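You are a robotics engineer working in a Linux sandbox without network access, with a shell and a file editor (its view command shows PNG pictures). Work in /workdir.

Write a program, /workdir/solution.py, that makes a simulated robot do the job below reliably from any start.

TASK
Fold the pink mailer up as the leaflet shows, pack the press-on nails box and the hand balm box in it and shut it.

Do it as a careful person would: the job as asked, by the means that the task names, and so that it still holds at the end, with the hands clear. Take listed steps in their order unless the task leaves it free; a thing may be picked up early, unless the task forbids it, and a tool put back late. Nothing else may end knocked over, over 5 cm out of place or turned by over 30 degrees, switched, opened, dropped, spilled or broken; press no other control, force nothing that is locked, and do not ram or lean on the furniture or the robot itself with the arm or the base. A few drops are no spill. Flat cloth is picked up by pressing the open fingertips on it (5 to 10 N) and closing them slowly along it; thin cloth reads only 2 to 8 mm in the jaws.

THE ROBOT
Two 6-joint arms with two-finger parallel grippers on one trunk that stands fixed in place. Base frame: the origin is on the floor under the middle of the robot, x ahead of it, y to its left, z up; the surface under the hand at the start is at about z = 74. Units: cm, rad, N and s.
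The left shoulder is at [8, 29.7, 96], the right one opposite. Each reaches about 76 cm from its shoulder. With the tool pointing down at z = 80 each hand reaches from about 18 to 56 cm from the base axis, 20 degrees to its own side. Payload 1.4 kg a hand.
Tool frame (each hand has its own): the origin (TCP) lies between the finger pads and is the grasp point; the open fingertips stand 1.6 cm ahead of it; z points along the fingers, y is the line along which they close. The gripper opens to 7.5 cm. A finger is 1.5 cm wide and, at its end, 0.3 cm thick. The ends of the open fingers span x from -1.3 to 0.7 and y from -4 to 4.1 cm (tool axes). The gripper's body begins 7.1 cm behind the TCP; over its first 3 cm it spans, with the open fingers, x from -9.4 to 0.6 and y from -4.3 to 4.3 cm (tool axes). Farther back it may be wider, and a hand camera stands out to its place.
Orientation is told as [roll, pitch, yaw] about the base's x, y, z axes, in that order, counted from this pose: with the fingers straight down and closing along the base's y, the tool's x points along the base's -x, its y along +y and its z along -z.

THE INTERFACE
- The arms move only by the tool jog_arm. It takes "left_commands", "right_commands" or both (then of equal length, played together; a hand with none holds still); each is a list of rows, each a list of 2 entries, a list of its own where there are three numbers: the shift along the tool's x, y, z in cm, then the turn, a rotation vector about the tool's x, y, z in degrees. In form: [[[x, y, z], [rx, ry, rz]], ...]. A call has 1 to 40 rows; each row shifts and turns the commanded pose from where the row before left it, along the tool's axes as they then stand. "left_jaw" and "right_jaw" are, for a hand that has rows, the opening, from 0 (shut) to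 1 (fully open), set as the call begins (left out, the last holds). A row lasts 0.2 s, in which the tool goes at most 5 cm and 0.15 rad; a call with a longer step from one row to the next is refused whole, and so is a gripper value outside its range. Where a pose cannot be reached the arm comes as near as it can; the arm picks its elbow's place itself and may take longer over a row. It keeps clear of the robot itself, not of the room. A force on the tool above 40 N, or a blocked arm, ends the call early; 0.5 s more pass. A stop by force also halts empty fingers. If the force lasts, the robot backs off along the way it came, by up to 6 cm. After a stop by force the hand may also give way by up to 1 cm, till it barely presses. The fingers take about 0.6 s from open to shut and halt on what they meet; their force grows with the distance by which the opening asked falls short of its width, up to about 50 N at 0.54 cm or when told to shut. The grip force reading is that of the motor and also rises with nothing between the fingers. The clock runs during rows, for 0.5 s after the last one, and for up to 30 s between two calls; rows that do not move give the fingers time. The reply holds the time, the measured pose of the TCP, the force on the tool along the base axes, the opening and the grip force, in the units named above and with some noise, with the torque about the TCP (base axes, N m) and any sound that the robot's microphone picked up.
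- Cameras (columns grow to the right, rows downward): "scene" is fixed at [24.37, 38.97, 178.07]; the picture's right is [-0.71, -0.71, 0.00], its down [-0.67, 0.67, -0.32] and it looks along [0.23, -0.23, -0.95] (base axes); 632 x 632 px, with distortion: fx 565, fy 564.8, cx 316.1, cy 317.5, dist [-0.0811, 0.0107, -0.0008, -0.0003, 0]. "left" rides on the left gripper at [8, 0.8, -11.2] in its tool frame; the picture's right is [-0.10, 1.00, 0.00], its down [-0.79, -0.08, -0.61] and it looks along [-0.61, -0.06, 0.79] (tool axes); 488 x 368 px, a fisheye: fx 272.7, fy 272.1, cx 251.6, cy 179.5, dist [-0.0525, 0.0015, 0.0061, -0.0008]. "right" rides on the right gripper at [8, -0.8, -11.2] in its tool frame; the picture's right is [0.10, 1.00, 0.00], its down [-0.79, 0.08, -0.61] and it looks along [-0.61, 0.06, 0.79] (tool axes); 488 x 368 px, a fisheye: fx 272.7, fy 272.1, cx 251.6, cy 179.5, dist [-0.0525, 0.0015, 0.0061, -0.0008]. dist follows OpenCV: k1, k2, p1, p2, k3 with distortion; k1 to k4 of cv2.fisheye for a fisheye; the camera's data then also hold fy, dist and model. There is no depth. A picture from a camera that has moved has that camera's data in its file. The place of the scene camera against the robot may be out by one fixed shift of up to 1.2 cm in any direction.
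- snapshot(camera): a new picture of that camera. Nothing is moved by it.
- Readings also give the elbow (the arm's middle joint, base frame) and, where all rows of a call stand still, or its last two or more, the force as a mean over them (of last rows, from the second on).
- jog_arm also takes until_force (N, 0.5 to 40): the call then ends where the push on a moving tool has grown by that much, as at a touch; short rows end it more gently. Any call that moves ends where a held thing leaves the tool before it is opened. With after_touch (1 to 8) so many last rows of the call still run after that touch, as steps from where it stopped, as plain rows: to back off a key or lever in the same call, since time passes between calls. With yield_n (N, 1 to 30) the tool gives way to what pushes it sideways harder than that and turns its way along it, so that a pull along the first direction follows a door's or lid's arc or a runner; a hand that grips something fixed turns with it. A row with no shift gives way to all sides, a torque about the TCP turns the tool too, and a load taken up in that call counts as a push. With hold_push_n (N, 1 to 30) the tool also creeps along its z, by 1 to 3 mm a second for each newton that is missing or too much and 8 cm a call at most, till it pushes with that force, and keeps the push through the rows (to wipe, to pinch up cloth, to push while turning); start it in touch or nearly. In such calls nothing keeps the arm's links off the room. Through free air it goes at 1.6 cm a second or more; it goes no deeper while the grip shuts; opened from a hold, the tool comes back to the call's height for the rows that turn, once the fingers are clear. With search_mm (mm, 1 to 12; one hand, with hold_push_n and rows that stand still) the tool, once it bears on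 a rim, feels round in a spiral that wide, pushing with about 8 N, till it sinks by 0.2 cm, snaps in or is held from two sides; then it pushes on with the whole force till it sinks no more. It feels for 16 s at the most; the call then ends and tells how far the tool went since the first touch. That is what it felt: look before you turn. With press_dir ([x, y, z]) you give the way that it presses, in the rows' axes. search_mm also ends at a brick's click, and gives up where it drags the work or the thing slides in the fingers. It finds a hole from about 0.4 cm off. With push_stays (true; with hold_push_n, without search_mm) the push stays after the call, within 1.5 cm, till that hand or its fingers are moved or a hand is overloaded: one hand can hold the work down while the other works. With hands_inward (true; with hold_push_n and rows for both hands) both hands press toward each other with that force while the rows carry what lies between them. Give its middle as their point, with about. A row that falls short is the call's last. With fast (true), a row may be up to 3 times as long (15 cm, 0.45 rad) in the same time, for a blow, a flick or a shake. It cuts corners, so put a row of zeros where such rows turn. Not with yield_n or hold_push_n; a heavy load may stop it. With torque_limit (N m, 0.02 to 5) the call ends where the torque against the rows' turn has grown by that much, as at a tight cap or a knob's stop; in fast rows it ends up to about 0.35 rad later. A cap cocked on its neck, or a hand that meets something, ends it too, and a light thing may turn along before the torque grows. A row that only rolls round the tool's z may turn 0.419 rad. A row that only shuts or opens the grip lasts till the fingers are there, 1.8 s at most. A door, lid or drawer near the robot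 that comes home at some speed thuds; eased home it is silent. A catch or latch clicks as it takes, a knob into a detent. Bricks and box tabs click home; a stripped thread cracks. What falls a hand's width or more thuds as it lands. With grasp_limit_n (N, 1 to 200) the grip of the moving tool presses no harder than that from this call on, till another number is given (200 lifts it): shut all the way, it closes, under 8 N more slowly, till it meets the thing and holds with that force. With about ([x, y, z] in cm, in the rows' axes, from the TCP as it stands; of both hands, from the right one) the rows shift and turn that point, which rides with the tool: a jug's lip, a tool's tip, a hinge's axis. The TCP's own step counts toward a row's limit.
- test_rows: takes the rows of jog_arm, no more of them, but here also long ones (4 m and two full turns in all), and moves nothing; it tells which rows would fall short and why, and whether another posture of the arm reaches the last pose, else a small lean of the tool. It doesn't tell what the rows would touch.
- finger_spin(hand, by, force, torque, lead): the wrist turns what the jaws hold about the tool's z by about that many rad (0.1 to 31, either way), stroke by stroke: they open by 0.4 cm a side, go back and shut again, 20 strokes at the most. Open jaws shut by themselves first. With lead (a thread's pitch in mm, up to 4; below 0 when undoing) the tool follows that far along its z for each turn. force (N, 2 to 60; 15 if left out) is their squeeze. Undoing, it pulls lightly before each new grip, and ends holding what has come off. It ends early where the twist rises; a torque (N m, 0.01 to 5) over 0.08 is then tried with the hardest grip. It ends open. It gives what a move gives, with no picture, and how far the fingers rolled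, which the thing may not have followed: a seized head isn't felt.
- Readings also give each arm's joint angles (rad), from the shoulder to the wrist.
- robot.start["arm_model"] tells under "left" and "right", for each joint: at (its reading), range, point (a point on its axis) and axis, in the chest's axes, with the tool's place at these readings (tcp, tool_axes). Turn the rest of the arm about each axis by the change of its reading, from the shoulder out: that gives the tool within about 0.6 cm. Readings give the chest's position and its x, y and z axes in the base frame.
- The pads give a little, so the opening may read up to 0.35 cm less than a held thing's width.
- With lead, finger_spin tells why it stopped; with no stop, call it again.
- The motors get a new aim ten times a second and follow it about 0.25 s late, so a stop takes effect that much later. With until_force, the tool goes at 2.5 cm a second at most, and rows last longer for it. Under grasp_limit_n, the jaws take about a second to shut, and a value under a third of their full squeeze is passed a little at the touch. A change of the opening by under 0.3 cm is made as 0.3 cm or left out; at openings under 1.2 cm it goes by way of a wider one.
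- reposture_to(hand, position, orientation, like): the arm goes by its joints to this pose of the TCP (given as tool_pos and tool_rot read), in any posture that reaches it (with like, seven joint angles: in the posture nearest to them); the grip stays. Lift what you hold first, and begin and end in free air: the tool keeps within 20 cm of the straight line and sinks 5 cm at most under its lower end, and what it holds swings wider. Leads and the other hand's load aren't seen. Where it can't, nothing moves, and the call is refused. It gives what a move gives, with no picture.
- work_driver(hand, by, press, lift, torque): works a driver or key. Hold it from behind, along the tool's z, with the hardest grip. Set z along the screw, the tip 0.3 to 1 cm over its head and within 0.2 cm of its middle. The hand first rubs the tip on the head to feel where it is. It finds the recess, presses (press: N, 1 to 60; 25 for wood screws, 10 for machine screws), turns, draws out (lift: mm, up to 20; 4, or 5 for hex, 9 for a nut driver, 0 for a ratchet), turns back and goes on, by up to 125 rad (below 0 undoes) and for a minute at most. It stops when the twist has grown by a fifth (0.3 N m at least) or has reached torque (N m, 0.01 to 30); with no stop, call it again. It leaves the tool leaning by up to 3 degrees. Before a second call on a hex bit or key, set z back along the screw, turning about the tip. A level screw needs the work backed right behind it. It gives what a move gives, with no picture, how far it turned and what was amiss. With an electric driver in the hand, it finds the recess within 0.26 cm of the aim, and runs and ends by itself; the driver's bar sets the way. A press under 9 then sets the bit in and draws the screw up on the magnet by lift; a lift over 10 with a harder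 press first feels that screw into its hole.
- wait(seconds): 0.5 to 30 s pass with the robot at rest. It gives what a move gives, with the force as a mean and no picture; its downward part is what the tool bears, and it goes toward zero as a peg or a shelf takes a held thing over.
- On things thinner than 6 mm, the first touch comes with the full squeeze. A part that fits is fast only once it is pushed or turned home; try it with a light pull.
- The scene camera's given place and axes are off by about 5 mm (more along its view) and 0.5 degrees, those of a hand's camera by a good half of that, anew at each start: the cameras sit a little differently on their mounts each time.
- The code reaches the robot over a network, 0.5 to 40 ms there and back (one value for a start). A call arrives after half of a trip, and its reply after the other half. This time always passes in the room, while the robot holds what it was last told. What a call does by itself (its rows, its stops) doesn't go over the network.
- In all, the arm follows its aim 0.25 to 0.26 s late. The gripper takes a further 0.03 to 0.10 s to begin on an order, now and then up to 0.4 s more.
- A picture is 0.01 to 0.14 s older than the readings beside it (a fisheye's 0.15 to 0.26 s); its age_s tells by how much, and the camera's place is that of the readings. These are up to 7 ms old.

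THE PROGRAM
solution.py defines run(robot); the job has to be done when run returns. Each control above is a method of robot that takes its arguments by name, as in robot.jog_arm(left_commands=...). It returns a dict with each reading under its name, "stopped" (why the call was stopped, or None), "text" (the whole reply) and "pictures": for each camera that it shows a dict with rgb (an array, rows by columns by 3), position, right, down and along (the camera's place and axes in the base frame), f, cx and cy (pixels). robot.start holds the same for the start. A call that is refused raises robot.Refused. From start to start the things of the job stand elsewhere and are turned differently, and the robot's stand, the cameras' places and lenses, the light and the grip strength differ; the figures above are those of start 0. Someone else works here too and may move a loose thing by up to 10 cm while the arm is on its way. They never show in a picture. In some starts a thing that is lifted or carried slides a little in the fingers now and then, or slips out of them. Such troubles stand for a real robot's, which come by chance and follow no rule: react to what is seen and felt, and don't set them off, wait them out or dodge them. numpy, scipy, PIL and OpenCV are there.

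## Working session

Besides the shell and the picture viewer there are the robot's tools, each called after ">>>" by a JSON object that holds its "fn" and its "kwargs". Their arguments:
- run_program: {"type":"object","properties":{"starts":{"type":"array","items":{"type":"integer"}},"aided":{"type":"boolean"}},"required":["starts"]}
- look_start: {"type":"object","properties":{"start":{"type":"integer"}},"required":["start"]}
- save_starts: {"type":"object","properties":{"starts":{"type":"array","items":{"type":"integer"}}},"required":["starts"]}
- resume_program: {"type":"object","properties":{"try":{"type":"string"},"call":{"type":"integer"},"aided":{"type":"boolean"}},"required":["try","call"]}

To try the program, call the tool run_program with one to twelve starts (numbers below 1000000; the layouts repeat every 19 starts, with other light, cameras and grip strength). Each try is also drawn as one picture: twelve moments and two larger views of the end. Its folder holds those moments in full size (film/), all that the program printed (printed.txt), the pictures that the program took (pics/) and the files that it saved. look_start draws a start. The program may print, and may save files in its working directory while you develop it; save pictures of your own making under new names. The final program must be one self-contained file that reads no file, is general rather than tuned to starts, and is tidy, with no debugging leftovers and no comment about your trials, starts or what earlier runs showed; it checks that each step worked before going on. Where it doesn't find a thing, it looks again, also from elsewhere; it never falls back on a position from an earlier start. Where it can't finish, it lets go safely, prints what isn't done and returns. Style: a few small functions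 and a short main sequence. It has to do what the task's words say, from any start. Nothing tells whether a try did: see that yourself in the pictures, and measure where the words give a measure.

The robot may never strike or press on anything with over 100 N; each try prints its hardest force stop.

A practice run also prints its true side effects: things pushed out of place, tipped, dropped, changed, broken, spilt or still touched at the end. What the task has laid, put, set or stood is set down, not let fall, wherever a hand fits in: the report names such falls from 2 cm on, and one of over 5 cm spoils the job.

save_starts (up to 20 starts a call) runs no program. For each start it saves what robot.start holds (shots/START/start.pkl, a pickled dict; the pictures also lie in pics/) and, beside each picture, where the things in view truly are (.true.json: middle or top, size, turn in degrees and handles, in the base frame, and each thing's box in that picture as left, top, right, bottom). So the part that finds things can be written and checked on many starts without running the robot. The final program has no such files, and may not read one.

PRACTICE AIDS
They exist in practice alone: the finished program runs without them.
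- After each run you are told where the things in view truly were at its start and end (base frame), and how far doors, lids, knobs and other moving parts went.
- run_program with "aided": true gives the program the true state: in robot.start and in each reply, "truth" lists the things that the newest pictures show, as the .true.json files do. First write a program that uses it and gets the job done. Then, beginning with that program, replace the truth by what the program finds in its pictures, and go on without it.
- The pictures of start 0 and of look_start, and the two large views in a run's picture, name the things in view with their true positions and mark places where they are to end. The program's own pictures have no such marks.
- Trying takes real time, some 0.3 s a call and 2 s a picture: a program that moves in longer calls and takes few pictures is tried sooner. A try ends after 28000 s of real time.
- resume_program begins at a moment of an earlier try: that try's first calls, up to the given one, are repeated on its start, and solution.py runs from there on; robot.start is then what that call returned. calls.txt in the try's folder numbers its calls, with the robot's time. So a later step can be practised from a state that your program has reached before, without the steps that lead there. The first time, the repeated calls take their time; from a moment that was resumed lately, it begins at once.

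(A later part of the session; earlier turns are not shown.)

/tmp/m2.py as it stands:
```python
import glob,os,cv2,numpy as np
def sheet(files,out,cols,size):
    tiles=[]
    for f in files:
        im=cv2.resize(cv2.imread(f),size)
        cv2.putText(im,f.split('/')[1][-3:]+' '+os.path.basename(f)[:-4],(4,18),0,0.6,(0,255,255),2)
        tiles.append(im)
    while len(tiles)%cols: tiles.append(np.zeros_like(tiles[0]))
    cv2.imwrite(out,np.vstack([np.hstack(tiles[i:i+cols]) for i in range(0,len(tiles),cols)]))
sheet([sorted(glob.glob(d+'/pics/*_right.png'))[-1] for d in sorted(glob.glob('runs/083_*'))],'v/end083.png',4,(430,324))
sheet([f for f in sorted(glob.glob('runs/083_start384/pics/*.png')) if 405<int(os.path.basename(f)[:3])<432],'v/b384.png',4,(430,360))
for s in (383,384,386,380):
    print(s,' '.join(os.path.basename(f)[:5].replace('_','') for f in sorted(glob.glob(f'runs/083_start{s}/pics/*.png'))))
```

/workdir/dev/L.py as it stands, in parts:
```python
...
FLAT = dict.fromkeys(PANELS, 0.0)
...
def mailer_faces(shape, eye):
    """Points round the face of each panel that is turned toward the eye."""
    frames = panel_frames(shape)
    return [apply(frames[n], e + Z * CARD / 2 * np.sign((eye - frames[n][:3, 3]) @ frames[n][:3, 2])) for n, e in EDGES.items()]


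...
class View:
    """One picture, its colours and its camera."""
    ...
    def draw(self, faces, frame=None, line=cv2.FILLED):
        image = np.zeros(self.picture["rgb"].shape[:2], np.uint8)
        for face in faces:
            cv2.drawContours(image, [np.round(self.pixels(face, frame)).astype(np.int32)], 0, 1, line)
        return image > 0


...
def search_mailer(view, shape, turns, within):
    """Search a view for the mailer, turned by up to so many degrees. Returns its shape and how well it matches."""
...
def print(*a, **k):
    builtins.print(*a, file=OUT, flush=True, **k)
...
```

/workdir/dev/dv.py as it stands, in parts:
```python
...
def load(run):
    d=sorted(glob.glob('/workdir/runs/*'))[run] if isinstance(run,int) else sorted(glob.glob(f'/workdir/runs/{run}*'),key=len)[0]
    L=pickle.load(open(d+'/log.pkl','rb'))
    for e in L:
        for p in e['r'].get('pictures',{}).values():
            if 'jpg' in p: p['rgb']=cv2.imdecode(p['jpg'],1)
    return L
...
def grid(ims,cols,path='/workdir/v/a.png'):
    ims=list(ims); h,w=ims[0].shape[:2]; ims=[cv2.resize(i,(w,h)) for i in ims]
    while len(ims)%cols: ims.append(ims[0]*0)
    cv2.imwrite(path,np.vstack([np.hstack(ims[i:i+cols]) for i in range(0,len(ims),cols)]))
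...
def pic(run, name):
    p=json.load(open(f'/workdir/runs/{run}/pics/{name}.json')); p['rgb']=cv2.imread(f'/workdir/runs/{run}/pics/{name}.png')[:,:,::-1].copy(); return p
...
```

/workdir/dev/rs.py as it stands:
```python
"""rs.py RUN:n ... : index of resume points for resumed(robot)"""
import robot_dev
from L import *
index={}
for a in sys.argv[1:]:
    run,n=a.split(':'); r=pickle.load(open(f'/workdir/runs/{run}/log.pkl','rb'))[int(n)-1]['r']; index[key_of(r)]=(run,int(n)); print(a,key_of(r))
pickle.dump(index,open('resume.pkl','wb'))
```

View /workdir/v/end083.png

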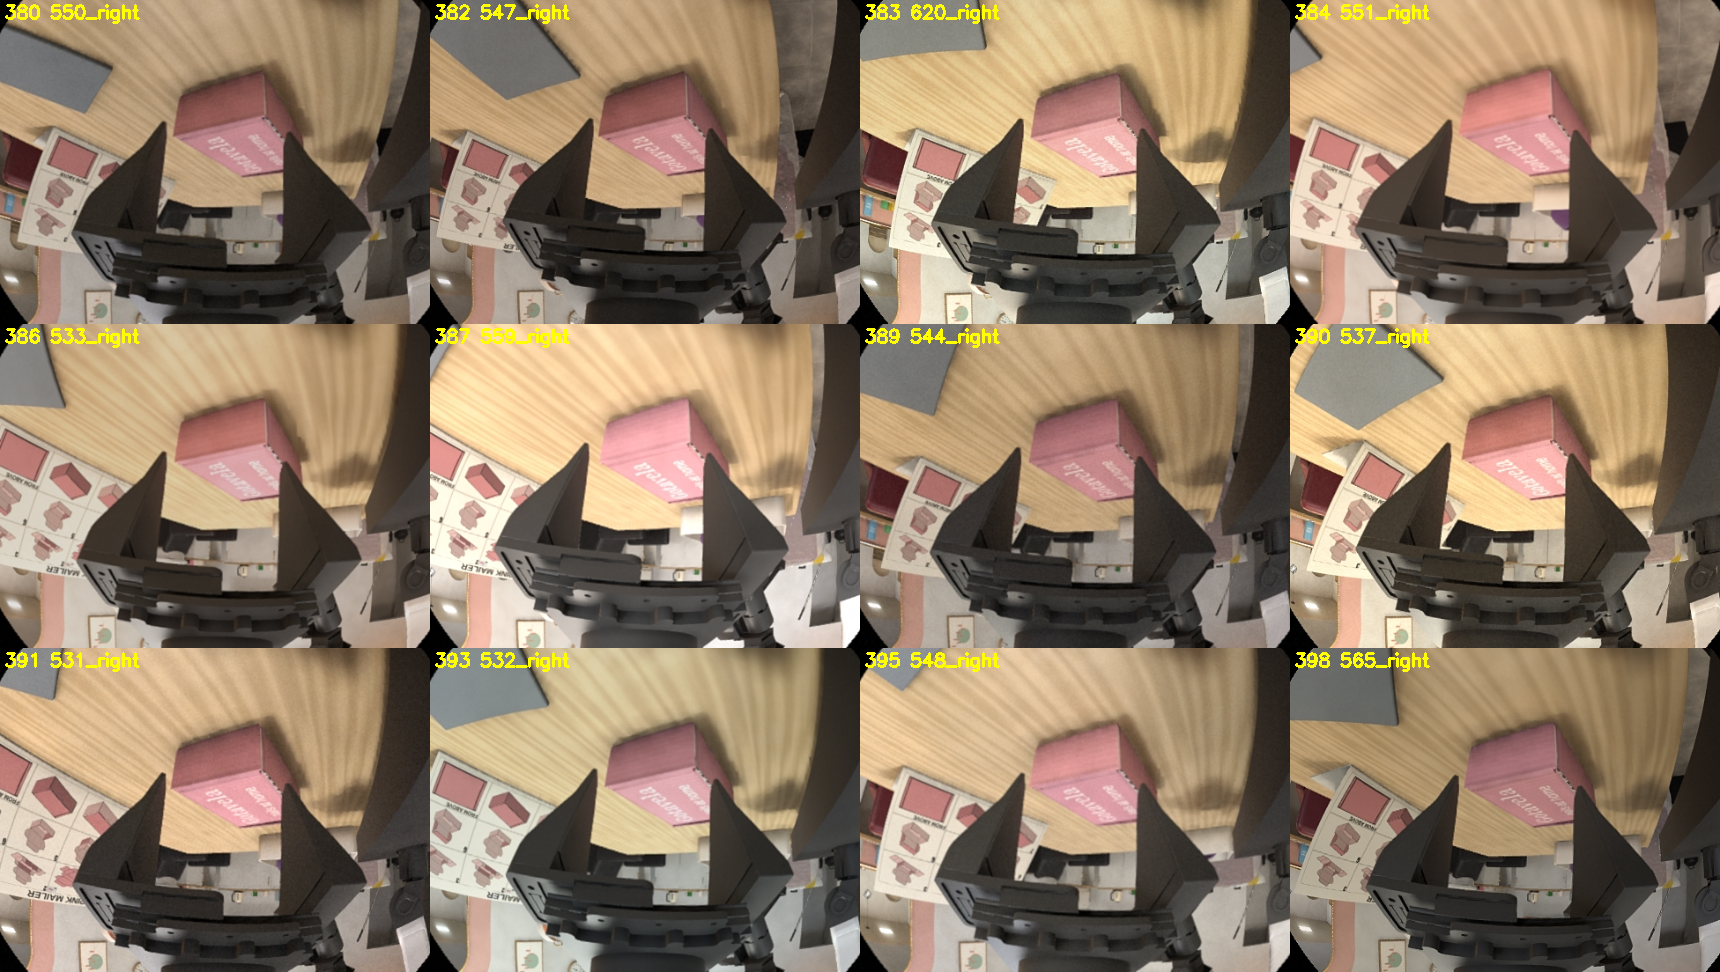

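View /workdir/v/b384.png

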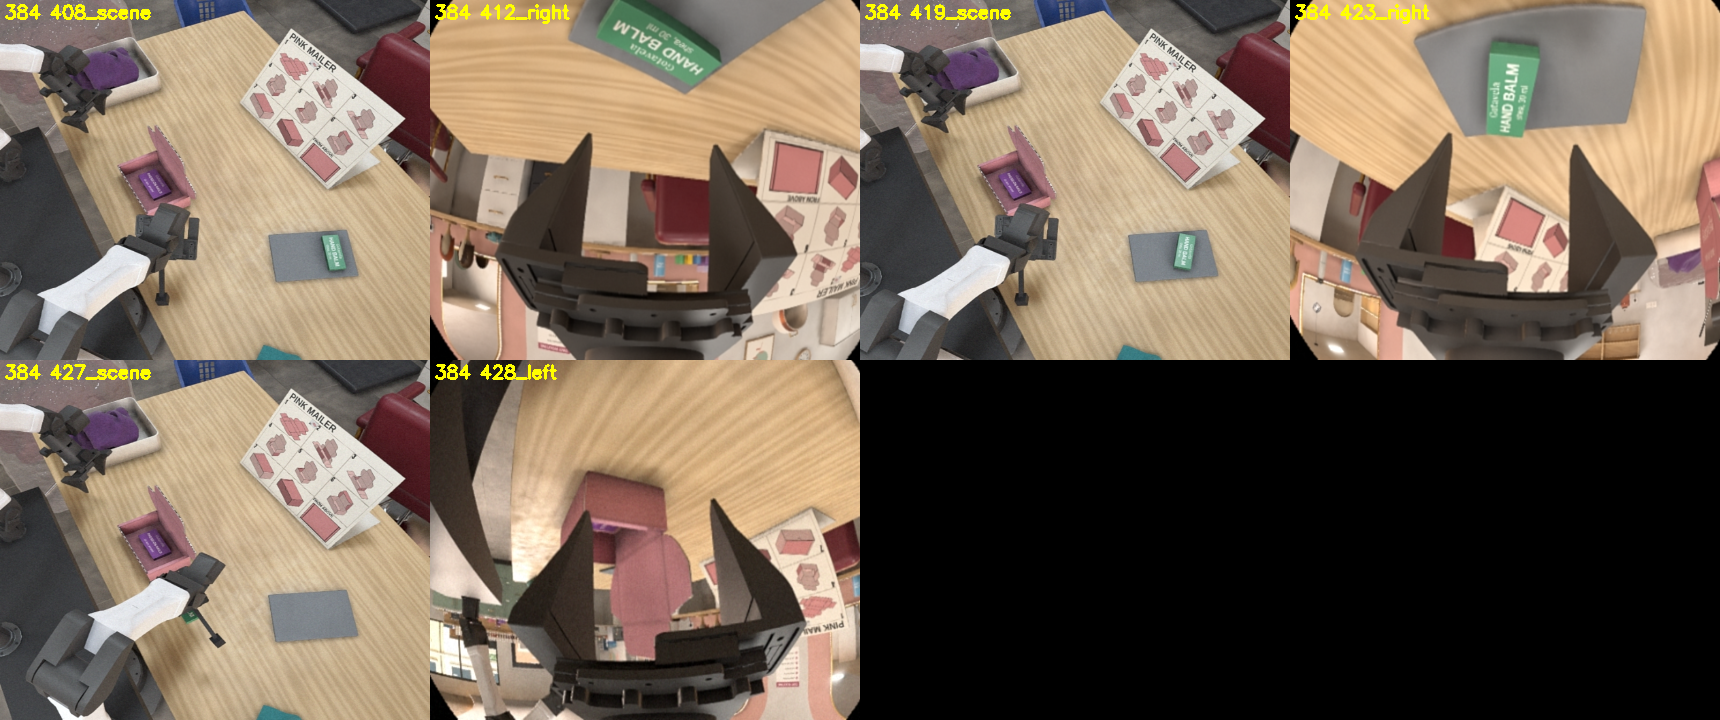

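```bash
cd /workdir; cat > /tmp/m3.py <<'E'
import glob,os,cv2,numpy as np
exec(open('/tmp/m2.py').read().split('sheet([sorted')[0])
sheet([f for f in sorted(glob.glob('runs/083_start383/pics/*.png')) if int(os.path.basename(f)[:3]) in (3,11,12,16,19,24,31,36,43,55,67,72,79,83,94)],'v/a.png',5,(380,340))
sheet([f for f in sorted(glob.glob('runs/083_start384/pics/*scene.png')) if int(os.path.basename(f)[:3])<34 and int(os.path.basename(f)[:3])!=4],'v/b.png',4,(430,400))
E
python3 /tmp/m3.py; head -32 runs/083_start384/calls.txt | tr '\n' ';'; echo; cat runs/083_start383/pics/003_scene.json; echo; cat dev/dv.py
```

```text
1 2.0 s reposture_to;2 2.9 s reposture_to;3 2.9 s snapshot;4 3.8 s snapshot;5 8.5 s jog_arm;6 13.6 s jog_arm;7 13.6 s snapshot;8 15.5 s jog_arm;9 20.6 s jog_arm;10 20.7 s snapshot;11 23.1 s reposture_to;12 24.8 s reposture_to;13 24.8 s snapshot;14 29.8 s jog_arm;15 34.9 s jog_arm;16 34.9 s snapshot;17 37.5 s reposture_to;18 39.2 s reposture_to;19 39.2 s snapshot;20 44.7 s jog_arm;21 44.7 s snapshot;22 44.8 s snapshot;23 47.5 s jog_arm;24 47.6 s snapshot;25 47.6 s snapshot;26 49.2 s jog_arm;27 49.2 s snapshot;28 49.2 s snapshot;29 49.7 s snapshot;30 52.0 s jog_arm;31 53.1 s jog_arm;32 54.1 s wait;
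{"position": [8.56, 1.52, 179.29], "right": [-0.2343, -0.9722, 0.0], "down": [-0.938, 0.2261, -0.2626], "along": [0.2553, -0.0615, -0.9649], "f": 475.4, "cx": 316.1, "cy": 317.5, "fy": 475.2, "dist": [-0.0811, 0.0107, -0.0008, -0.0003, 0], "model": "radial", "age_s": 0.025}
import robot_dev
from L import *
import glob, time, json
def load(run):
    d=sorted(glob.glob('/workdir/runs/*'))[run] if isinstance(run,int) else sorted(glob.glob(f'/workdir/runs/{run}*'),key=len)[0]
    L=pickle.load(open(d+'/log.pkl','rb'))
    for e in L:
        for p in e['r'].get('pictures',{}).values():
            if 'jpg' in p: p['rgb']=cv2.imdecode(p['jpg'],1)
    return L
NAME={"F":"front","B":"back","lid":"lid","T":"tuck"}
for c,s in (("L","left"),("R","right")):
    NAME.update({c+"o":s+" outer",c+"t":s+" rim",c+"i":s+" inner",c+"F":s+" front ear",c+"B":s+" back ear",c+"w":s+" wing"})
LONG={"pink mailer "+k:NAME[v] for k,v in SHORT.items()}
def true_shape(things_lists, shape=None):
    sh=dict(shape or FLAT); piv={}; c=None
    for T in things_lists:
        for t in T or []:
            if t['name']=='pink mailer': c=t; sh.update(x=t['centre'][0],y=t['centre'][1],yaw=t['yaw'])
            elif 'now' in t: sh[LONG[t['name']]]=t['now']; piv[LONG[t['name']]]=t
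    if 'x' not in sh: return sh
    use=[n for n in piv if 'ear' not in n and 'wing' not in n]
    def res(p):
        f=panel_frames(dict(sh,x=p[0],y=p[1],yaw=p[2]))
        return np.concatenate([f[n][:2,3]-piv[n]['pivot'][:2] for n in use]+[[p[0]-sh['x'],p[1]-sh['y'],(p[2]-sh['yaw'])*0.1]])
    p=least_squares(res,[sh['x'],sh['y'],sh['yaw']]).x
    return dict(sh,x=p[0],y=p[1],yaw=p[2])
def overlay(view,faces,frame=None,col=(255,0,0),im=None,k=1):
    if im is None: im=cv2.resize(view.picture['rgb'][:,:,::-1],None,fx=k,fy=k,interpolation=cv2.INTER_CUBIC)
    for f in faces: cv2.polylines(im,[np.round(((view.pixels(f,frame)+.5)*k-.5)*8).astype(np.int32)],True,col,1,cv2.LINE_AA,3)
    return im
def grid(ims,cols,path='/workdir/v/a.png'):
    ims=list(ims); h,w=ims[0].shape[:2]; ims=[cv2.resize(i,(w,h)) for i in ims]
    while len(ims)%cols: ims.append(ims[0]*0)
    cv2.imwrite(path,np.vstack([np.hstack(ims[i:i+cols]) for i in range(0,len(ims),cols)]))
def nudge(p): return pose(turn(p[:3]),p[3:6])
def rpose(r,h): return pose(Rotation.from_euler("xyz", r[h + "_tool_rot"]).as_matrix() @ DOWN, r[h + "_tool_pos"])
def logged_view(e):
    c=list(e['r']['pictures'])[0]; v=View(e['r']['pictures'][c]); J,E=e['extra']
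    if c=='scene': v.frame=nudged(v.frame,E['scene_error'])
    else: v.frame=forward(c,inverse(c,v.frame@inv(E['mount'][c]))+e['arms']['offset'][c])@pose(p=E['shift'][c])@E['mount'][c]
    return c,v
def replay_job(L, calls):
    """A job whose eyes show logged pictures."""
    job=Job.__new__(Job); vars(job).update(copy.deepcopy(L[calls[0]-1]['extra'][0])); V=dict(logged_view(L[i-1]) for i in calls)
    job.eyes=type('E',(),{'look':staticmethod(lambda c:V[c])})(); return job,V
def pic(run, name):
    p=json.load(open(f'/workdir/runs/{run}/pics/{name}.json')); p['rgb']=cv2.imread(f'/workdir/runs/{run}/pics/{name}.png')[:,:,::-1].copy(); return p
class Film:
    """A robot that shows an unaided run's pictures: set .queue to a list of names."""
    def __init__(self, run, start):
        self.run, self.start, self.queue = run, pickle.load(open(f'/workdir/shots/{start}/start.pkl','rb')), []
        self.names=[f.split('/')[-1][:-5] for f in sorted(glob.glob(f'/workdir/runs/{run}/pics/*.json'))]
    def snapshot(self, camera):
        n=self.queue.pop(0); assert n.endswith(camera),(n,camera)
        return {'pictures':{camera:pic(self.run,n)}}
def film_job(run,start):
    f=Film(run,start); job=Job(f)
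    k=next(i for i,n in enumerate(f.names) if i>2 and n.endswith('left') and f.names[i+5].endswith('right'))
    f.queue=[f.names[k-1]]; find_blank(job)
    f.queue=f.names[k:k+7]; views={h:[] for h in HANDS}
    for _ in range(3):
        for h in HANDS: views[h].append(job.eyes.raw(h))
    print('cal',job.eyes.calibrate(views,job.shape),[round(job.shape[k],1) for k in PLACE])
    return job,f
TRAY=dict(FLAT,x=34,y=15,yaw=-88,front=90,back=90,**{f"{h} {p}":90 for h in HANDS for p in ("outer","rim","inner","front ear","back ear")})
```

View /workdir/v/a.png

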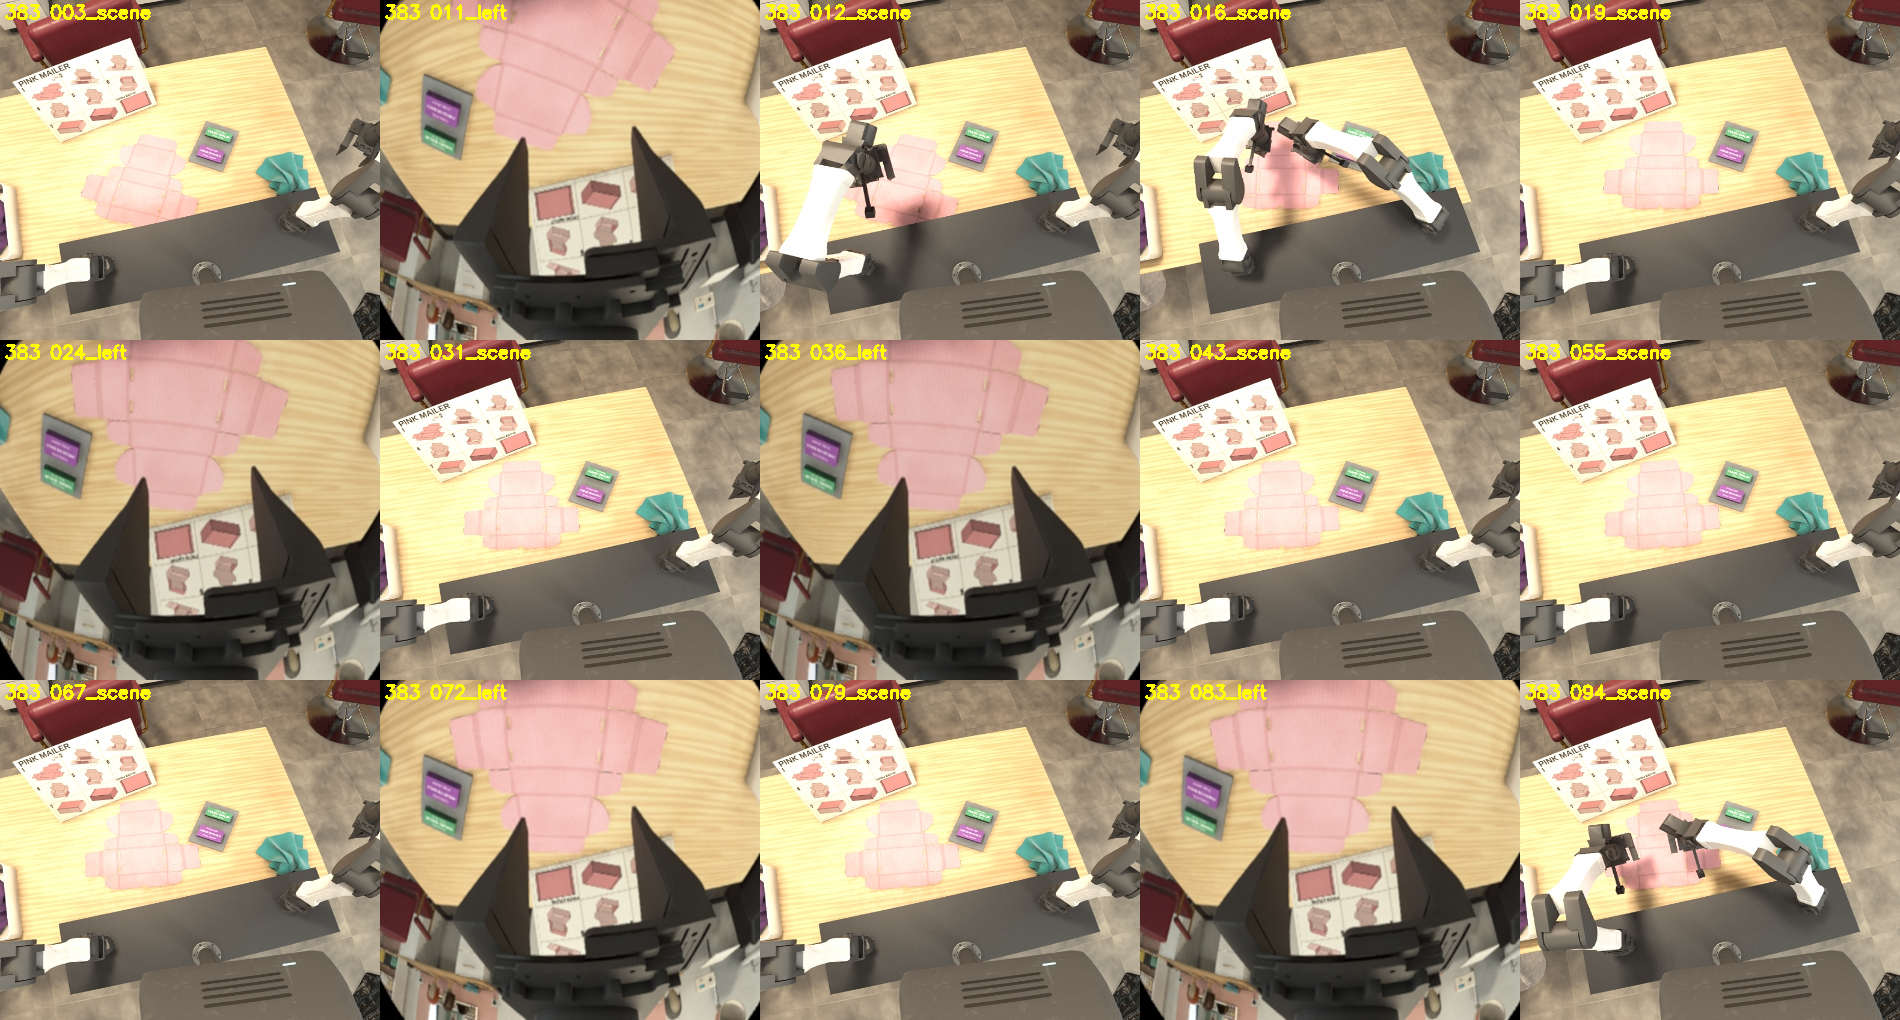

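View /workdir/v/b.png

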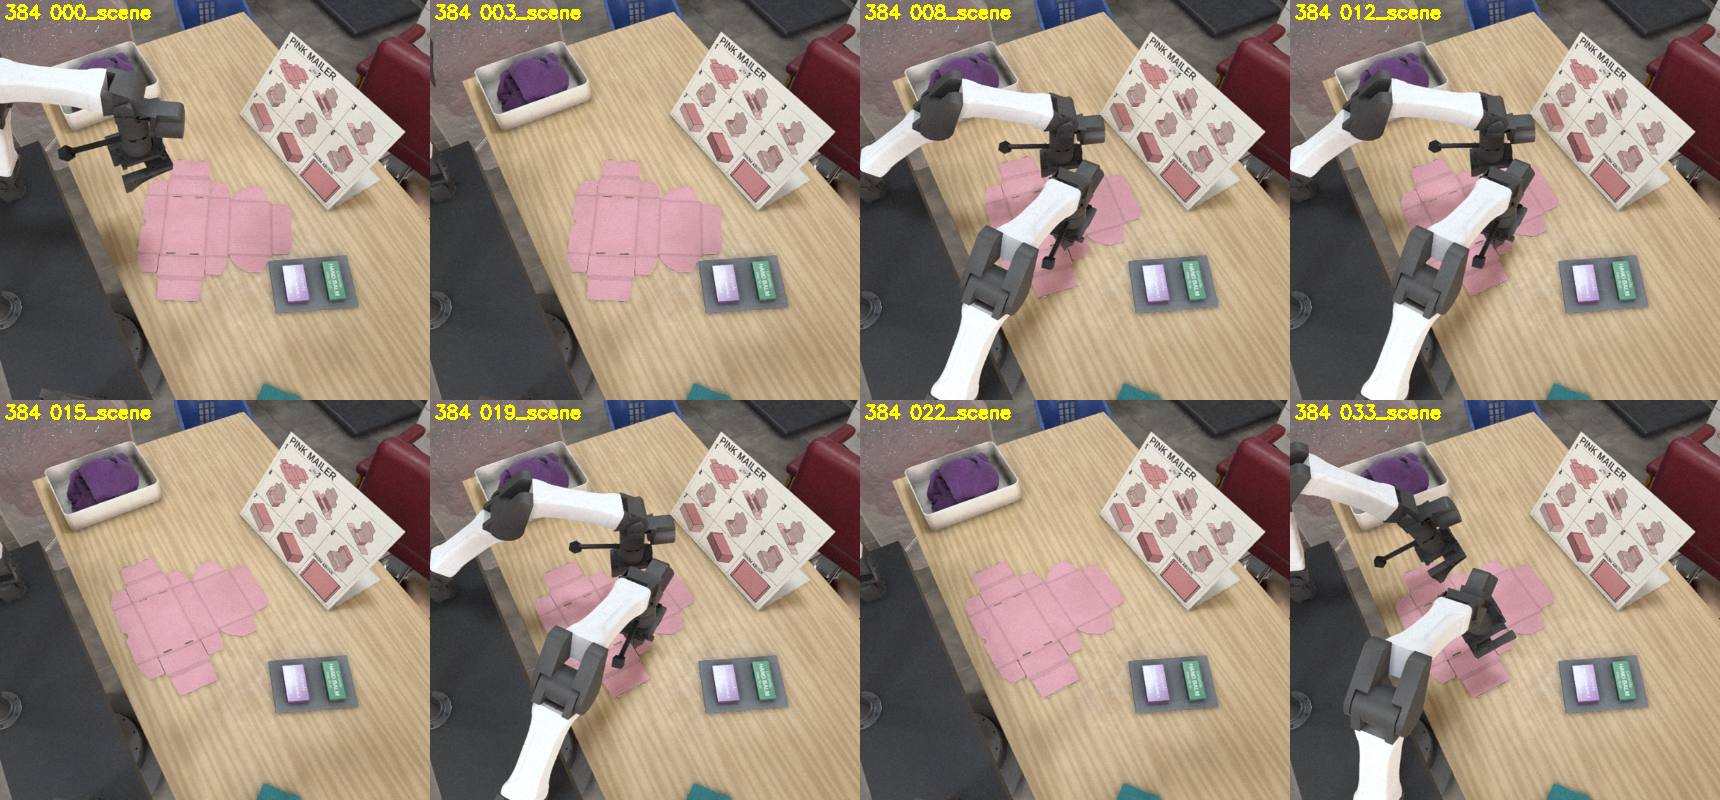

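```bash
cd /workdir; ls shots | wc -l; cat dev/q8.py; cat dev/mk.sh; cat > /tmp/e.py <<'E'
import glob,cv2,numpy as np
R=[]
for cam in ('scene','left','right'):
    seen={}
    for f in glob.glob(f'/workdir/shots/*/pics/*_{cam}.png')+glob.glob(f'/workdir/runs/08*/pics/000_{cam}.png')+glob.glob(f'/workdir/runs/076*/pics/000_{cam}.png'):
        s=f.split('/')[3].split('start')[-1]
        im=cv2.imread(f); seen[s]=(im[...,2]>=252).mean()
    print(cam,len(seen),[(s,round(v,2)) for s,v in sorted(seen.items(),key=lambda t:-t[1])[:14]])
E
python3 /tmp/e.py
```

```text
80
from dv import *
import L as M
from multiprocessing import Pool
cv2.setNumThreads(1)
def one(run):
    L=load(run); out=[]; i=30; n=0; low=0; nb=0
    while i<len(L)-1:
        if L[i]['name']!='snapshot' or 'pictures' not in L[i]['r']: i+=1; continue
        cam=list(L[i]['r']['pictures'])[0]
        if 'see_box' in L[i]['tag']:
            job,V=replay_job(L,[i+1]); box=Box("press-on nails box","purple",9.5,5.2) if job.filled<1 else Box("hand balm box","green",10,4)
            ok=M._see_box(job,box,cam); t=[t for t in L[i]['r']['truth'] if t['name']==box.name]; nb+=1
            if not ok or t and norm(box.frame[:2,3]-t[0]['centre'][:2])>2: out.append(('box',i,cam,ok))
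        elif cam=='scene' and 'find_blank' not in L[i]['tag']:
            j=i+1
            while j<min(i+3,len(L)) and L[j]['name']=='snapshot' and L[j]['tag']==L[i]['tag']: j+=1
            job,V=replay_job(L,list(range(i+1,j+1))); n+=1
            s,share=fit_mailer([card_outline(v) for v in V.values()],job.shape)
            if share<0.65:
                low+=1; job.track(list(V)); d=np.array([job.shape[k]-s[k] for k in PLACE])
                if norm(d*(1,1,.3))>0.3:
                    m=[t for e in L[i:j] for t in e['r']['truth'] if t['name']=='pink mailer']
                    out.append((i,L[i]['tag'][-24:],round(share,2),np.round([s[k] for k in PLACE],1),d.round(1),m and (m[0]['centre'][:2],m[0]['yaw'])))
            i=j-1
        i+=1
    return run,n,low,nb,out
for r in Pool(4).map(one,[d.split('/')[-1] for d in glob.glob('/workdir/runs/'+sys.argv[1])]): print(*r)
#!/bin/bash
# usage: mk.sh eN.py  -> solution.py = parts + aid + experiment ; L.py = parts + aid
cd /workdir/dev; cat p[0-9]*.py aid.py > L.py; cat L.py $@ > ../solution.py; cp ../solution.py S.py
scene 100 [('386', np.float64(0.3)), ('383', np.float64(0.28)), ('24', np.float64(0.27)), ('110', np.float64(0.24)), ('214', np.float64(0.21)), ('124', np.float64(0.2)), ('393', np.float64(0.14)), ('181', np.float64(0.11)), ('387', np.float64(0.09)), ('5', np.float64(0.08)), ('143', np.float64(0.06)), ('15', np.float64(0.06)), ('50001', np.float64(0.06)), ('32', np.float64(0.05))]
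left 100 [('202', np.float64(0.41)), ('390', np.float64(0.4)), ('386', np.float64(0.31)), ('50020', np.float64(0.28)), ('50006', np.float64(0.24)), ('50003', np.float64(0.23)), ('143', np.float64(0.22)), ('110', np.float64(0.22)), ('384', np.float64(0.21)), ('124', np.float64(0.19)), ('5', np.float64(0.15)), ('380', np.float64(0.14)), ('217', np.float64(0.13)), ('15', np.float64(0.11))]
right 100 [('50003', np.float64(0.24)), ('214', np.float64(0.22)), ('50017', np.float64(0.18)), ('390', np.float64(0.14)), ('383', np.float64(0.1)), ('387', np.float64(0.1)), ('105', np.float64(0.09)), ('257', np.float64(0.09)), ('384', np.float64(0.07)), ('215', np.float64(0.07)), ('210', np.float64(0.06)), ('29', np.float64(0.06)), ('217', np.float64(0.04)), ('13', np.float64(0.03))]
```

```bash
cd /workdir; cd dev; cat p[0-9]*.py aid.py > L.py; cat > q9.py <<'E'
from dv import *
PAL={"grey":(128,128,128),"wood":(90,170,210),"pink":(200,120,255),"red":(0,0,200),"purple":(160,0,120),"green":(0,200,0),"teal":(160,160,0),"blue":(255,0,0),"white":(255,255,255),"black":(0,0,0)}
def paint(v):
    im=np.full(v.picture['rgb'].shape,60,np.uint8)
    for k,c in PAL.items(): im[v.masks[k]]=c
    return im
def first(s,cam='scene'):
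    f=glob.glob(f'/workdir/runs/08*_start{s}/pics/003_{cam}.json')+glob.glob(f'/workdir/runs/08*_start{s}/pics/000_{cam}.json')
    if f: return pic(f[0].split('/')[3],f[0].split('/')[-1][:-5])
    f=glob.glob(f'/workdir/shots/{s}/start.pkl')
    if f: return pickle.load(open(f[0],'rb'))['pictures'][cam]
    f=glob.glob(f'/workdir/runs/*_start{s}/pics/000_{cam}.json')
    return pic(f[0].split('/')[3],f[0].split('/')[-1][:-5])
if __name__=='__main__':
    a=[];b=[]
    for s in (386,383,24,110,214,124):
        v=View(first(s)); sh,sc=search_mailer(v,dict(FLAT,x=0,y=0,yaw=-90),180,70)
        m=v.draw(mailer_faces(sh,v.frame[:3,3]))
        print(s,round(sc,2),np.percentile(v.picture['rgb'][m],[25,50,90],0).astype(int).tolist(),np.percentile(v.picture['rgb'][v.masks['wood']],[50,90],0).tolist())
        a.append(cv2.resize(v.picture['rgb'][:,:,::-1],(320,320))); b.append(paint(v))
    grid(a+b,6)
E
python3 q9.py
```

```text
386 0.91 [[250, 181, 180], [254, 198, 198], [255, 214, 214]] [[254.0, 220.0, 168.0], [255.0, 237.0, 188.0]]
383 0.26 [[253, 210, 193], [255, 225, 210], [255, 236, 223]] [[254.0, 238.0, 167.0], [255.0, 255.0, 187.0]]
24 0.76 [[164, 116, 115], [228, 168, 169], [255, 209, 211]] [[252.0, 224.0, 173.0], [255.0, 238.0, 193.0]]
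110 0.78 [[164, 115, 111], [234, 166, 158], [255, 202, 194]] [[252.0, 212.0, 153.0], [255.0, 230.0, 172.0]]
214 0.82 [[160, 105, 100], [226, 157, 151], [255, 192, 187]] [[248.0, 205.0, 151.0], [255.0, 225.0, 171.0]]
124 0.87 [[239, 164, 155], [253, 183, 172], [255, 204, 193]] [[251.0, 204.0, 145.0], [255.0, 224.0, 162.0]]
```

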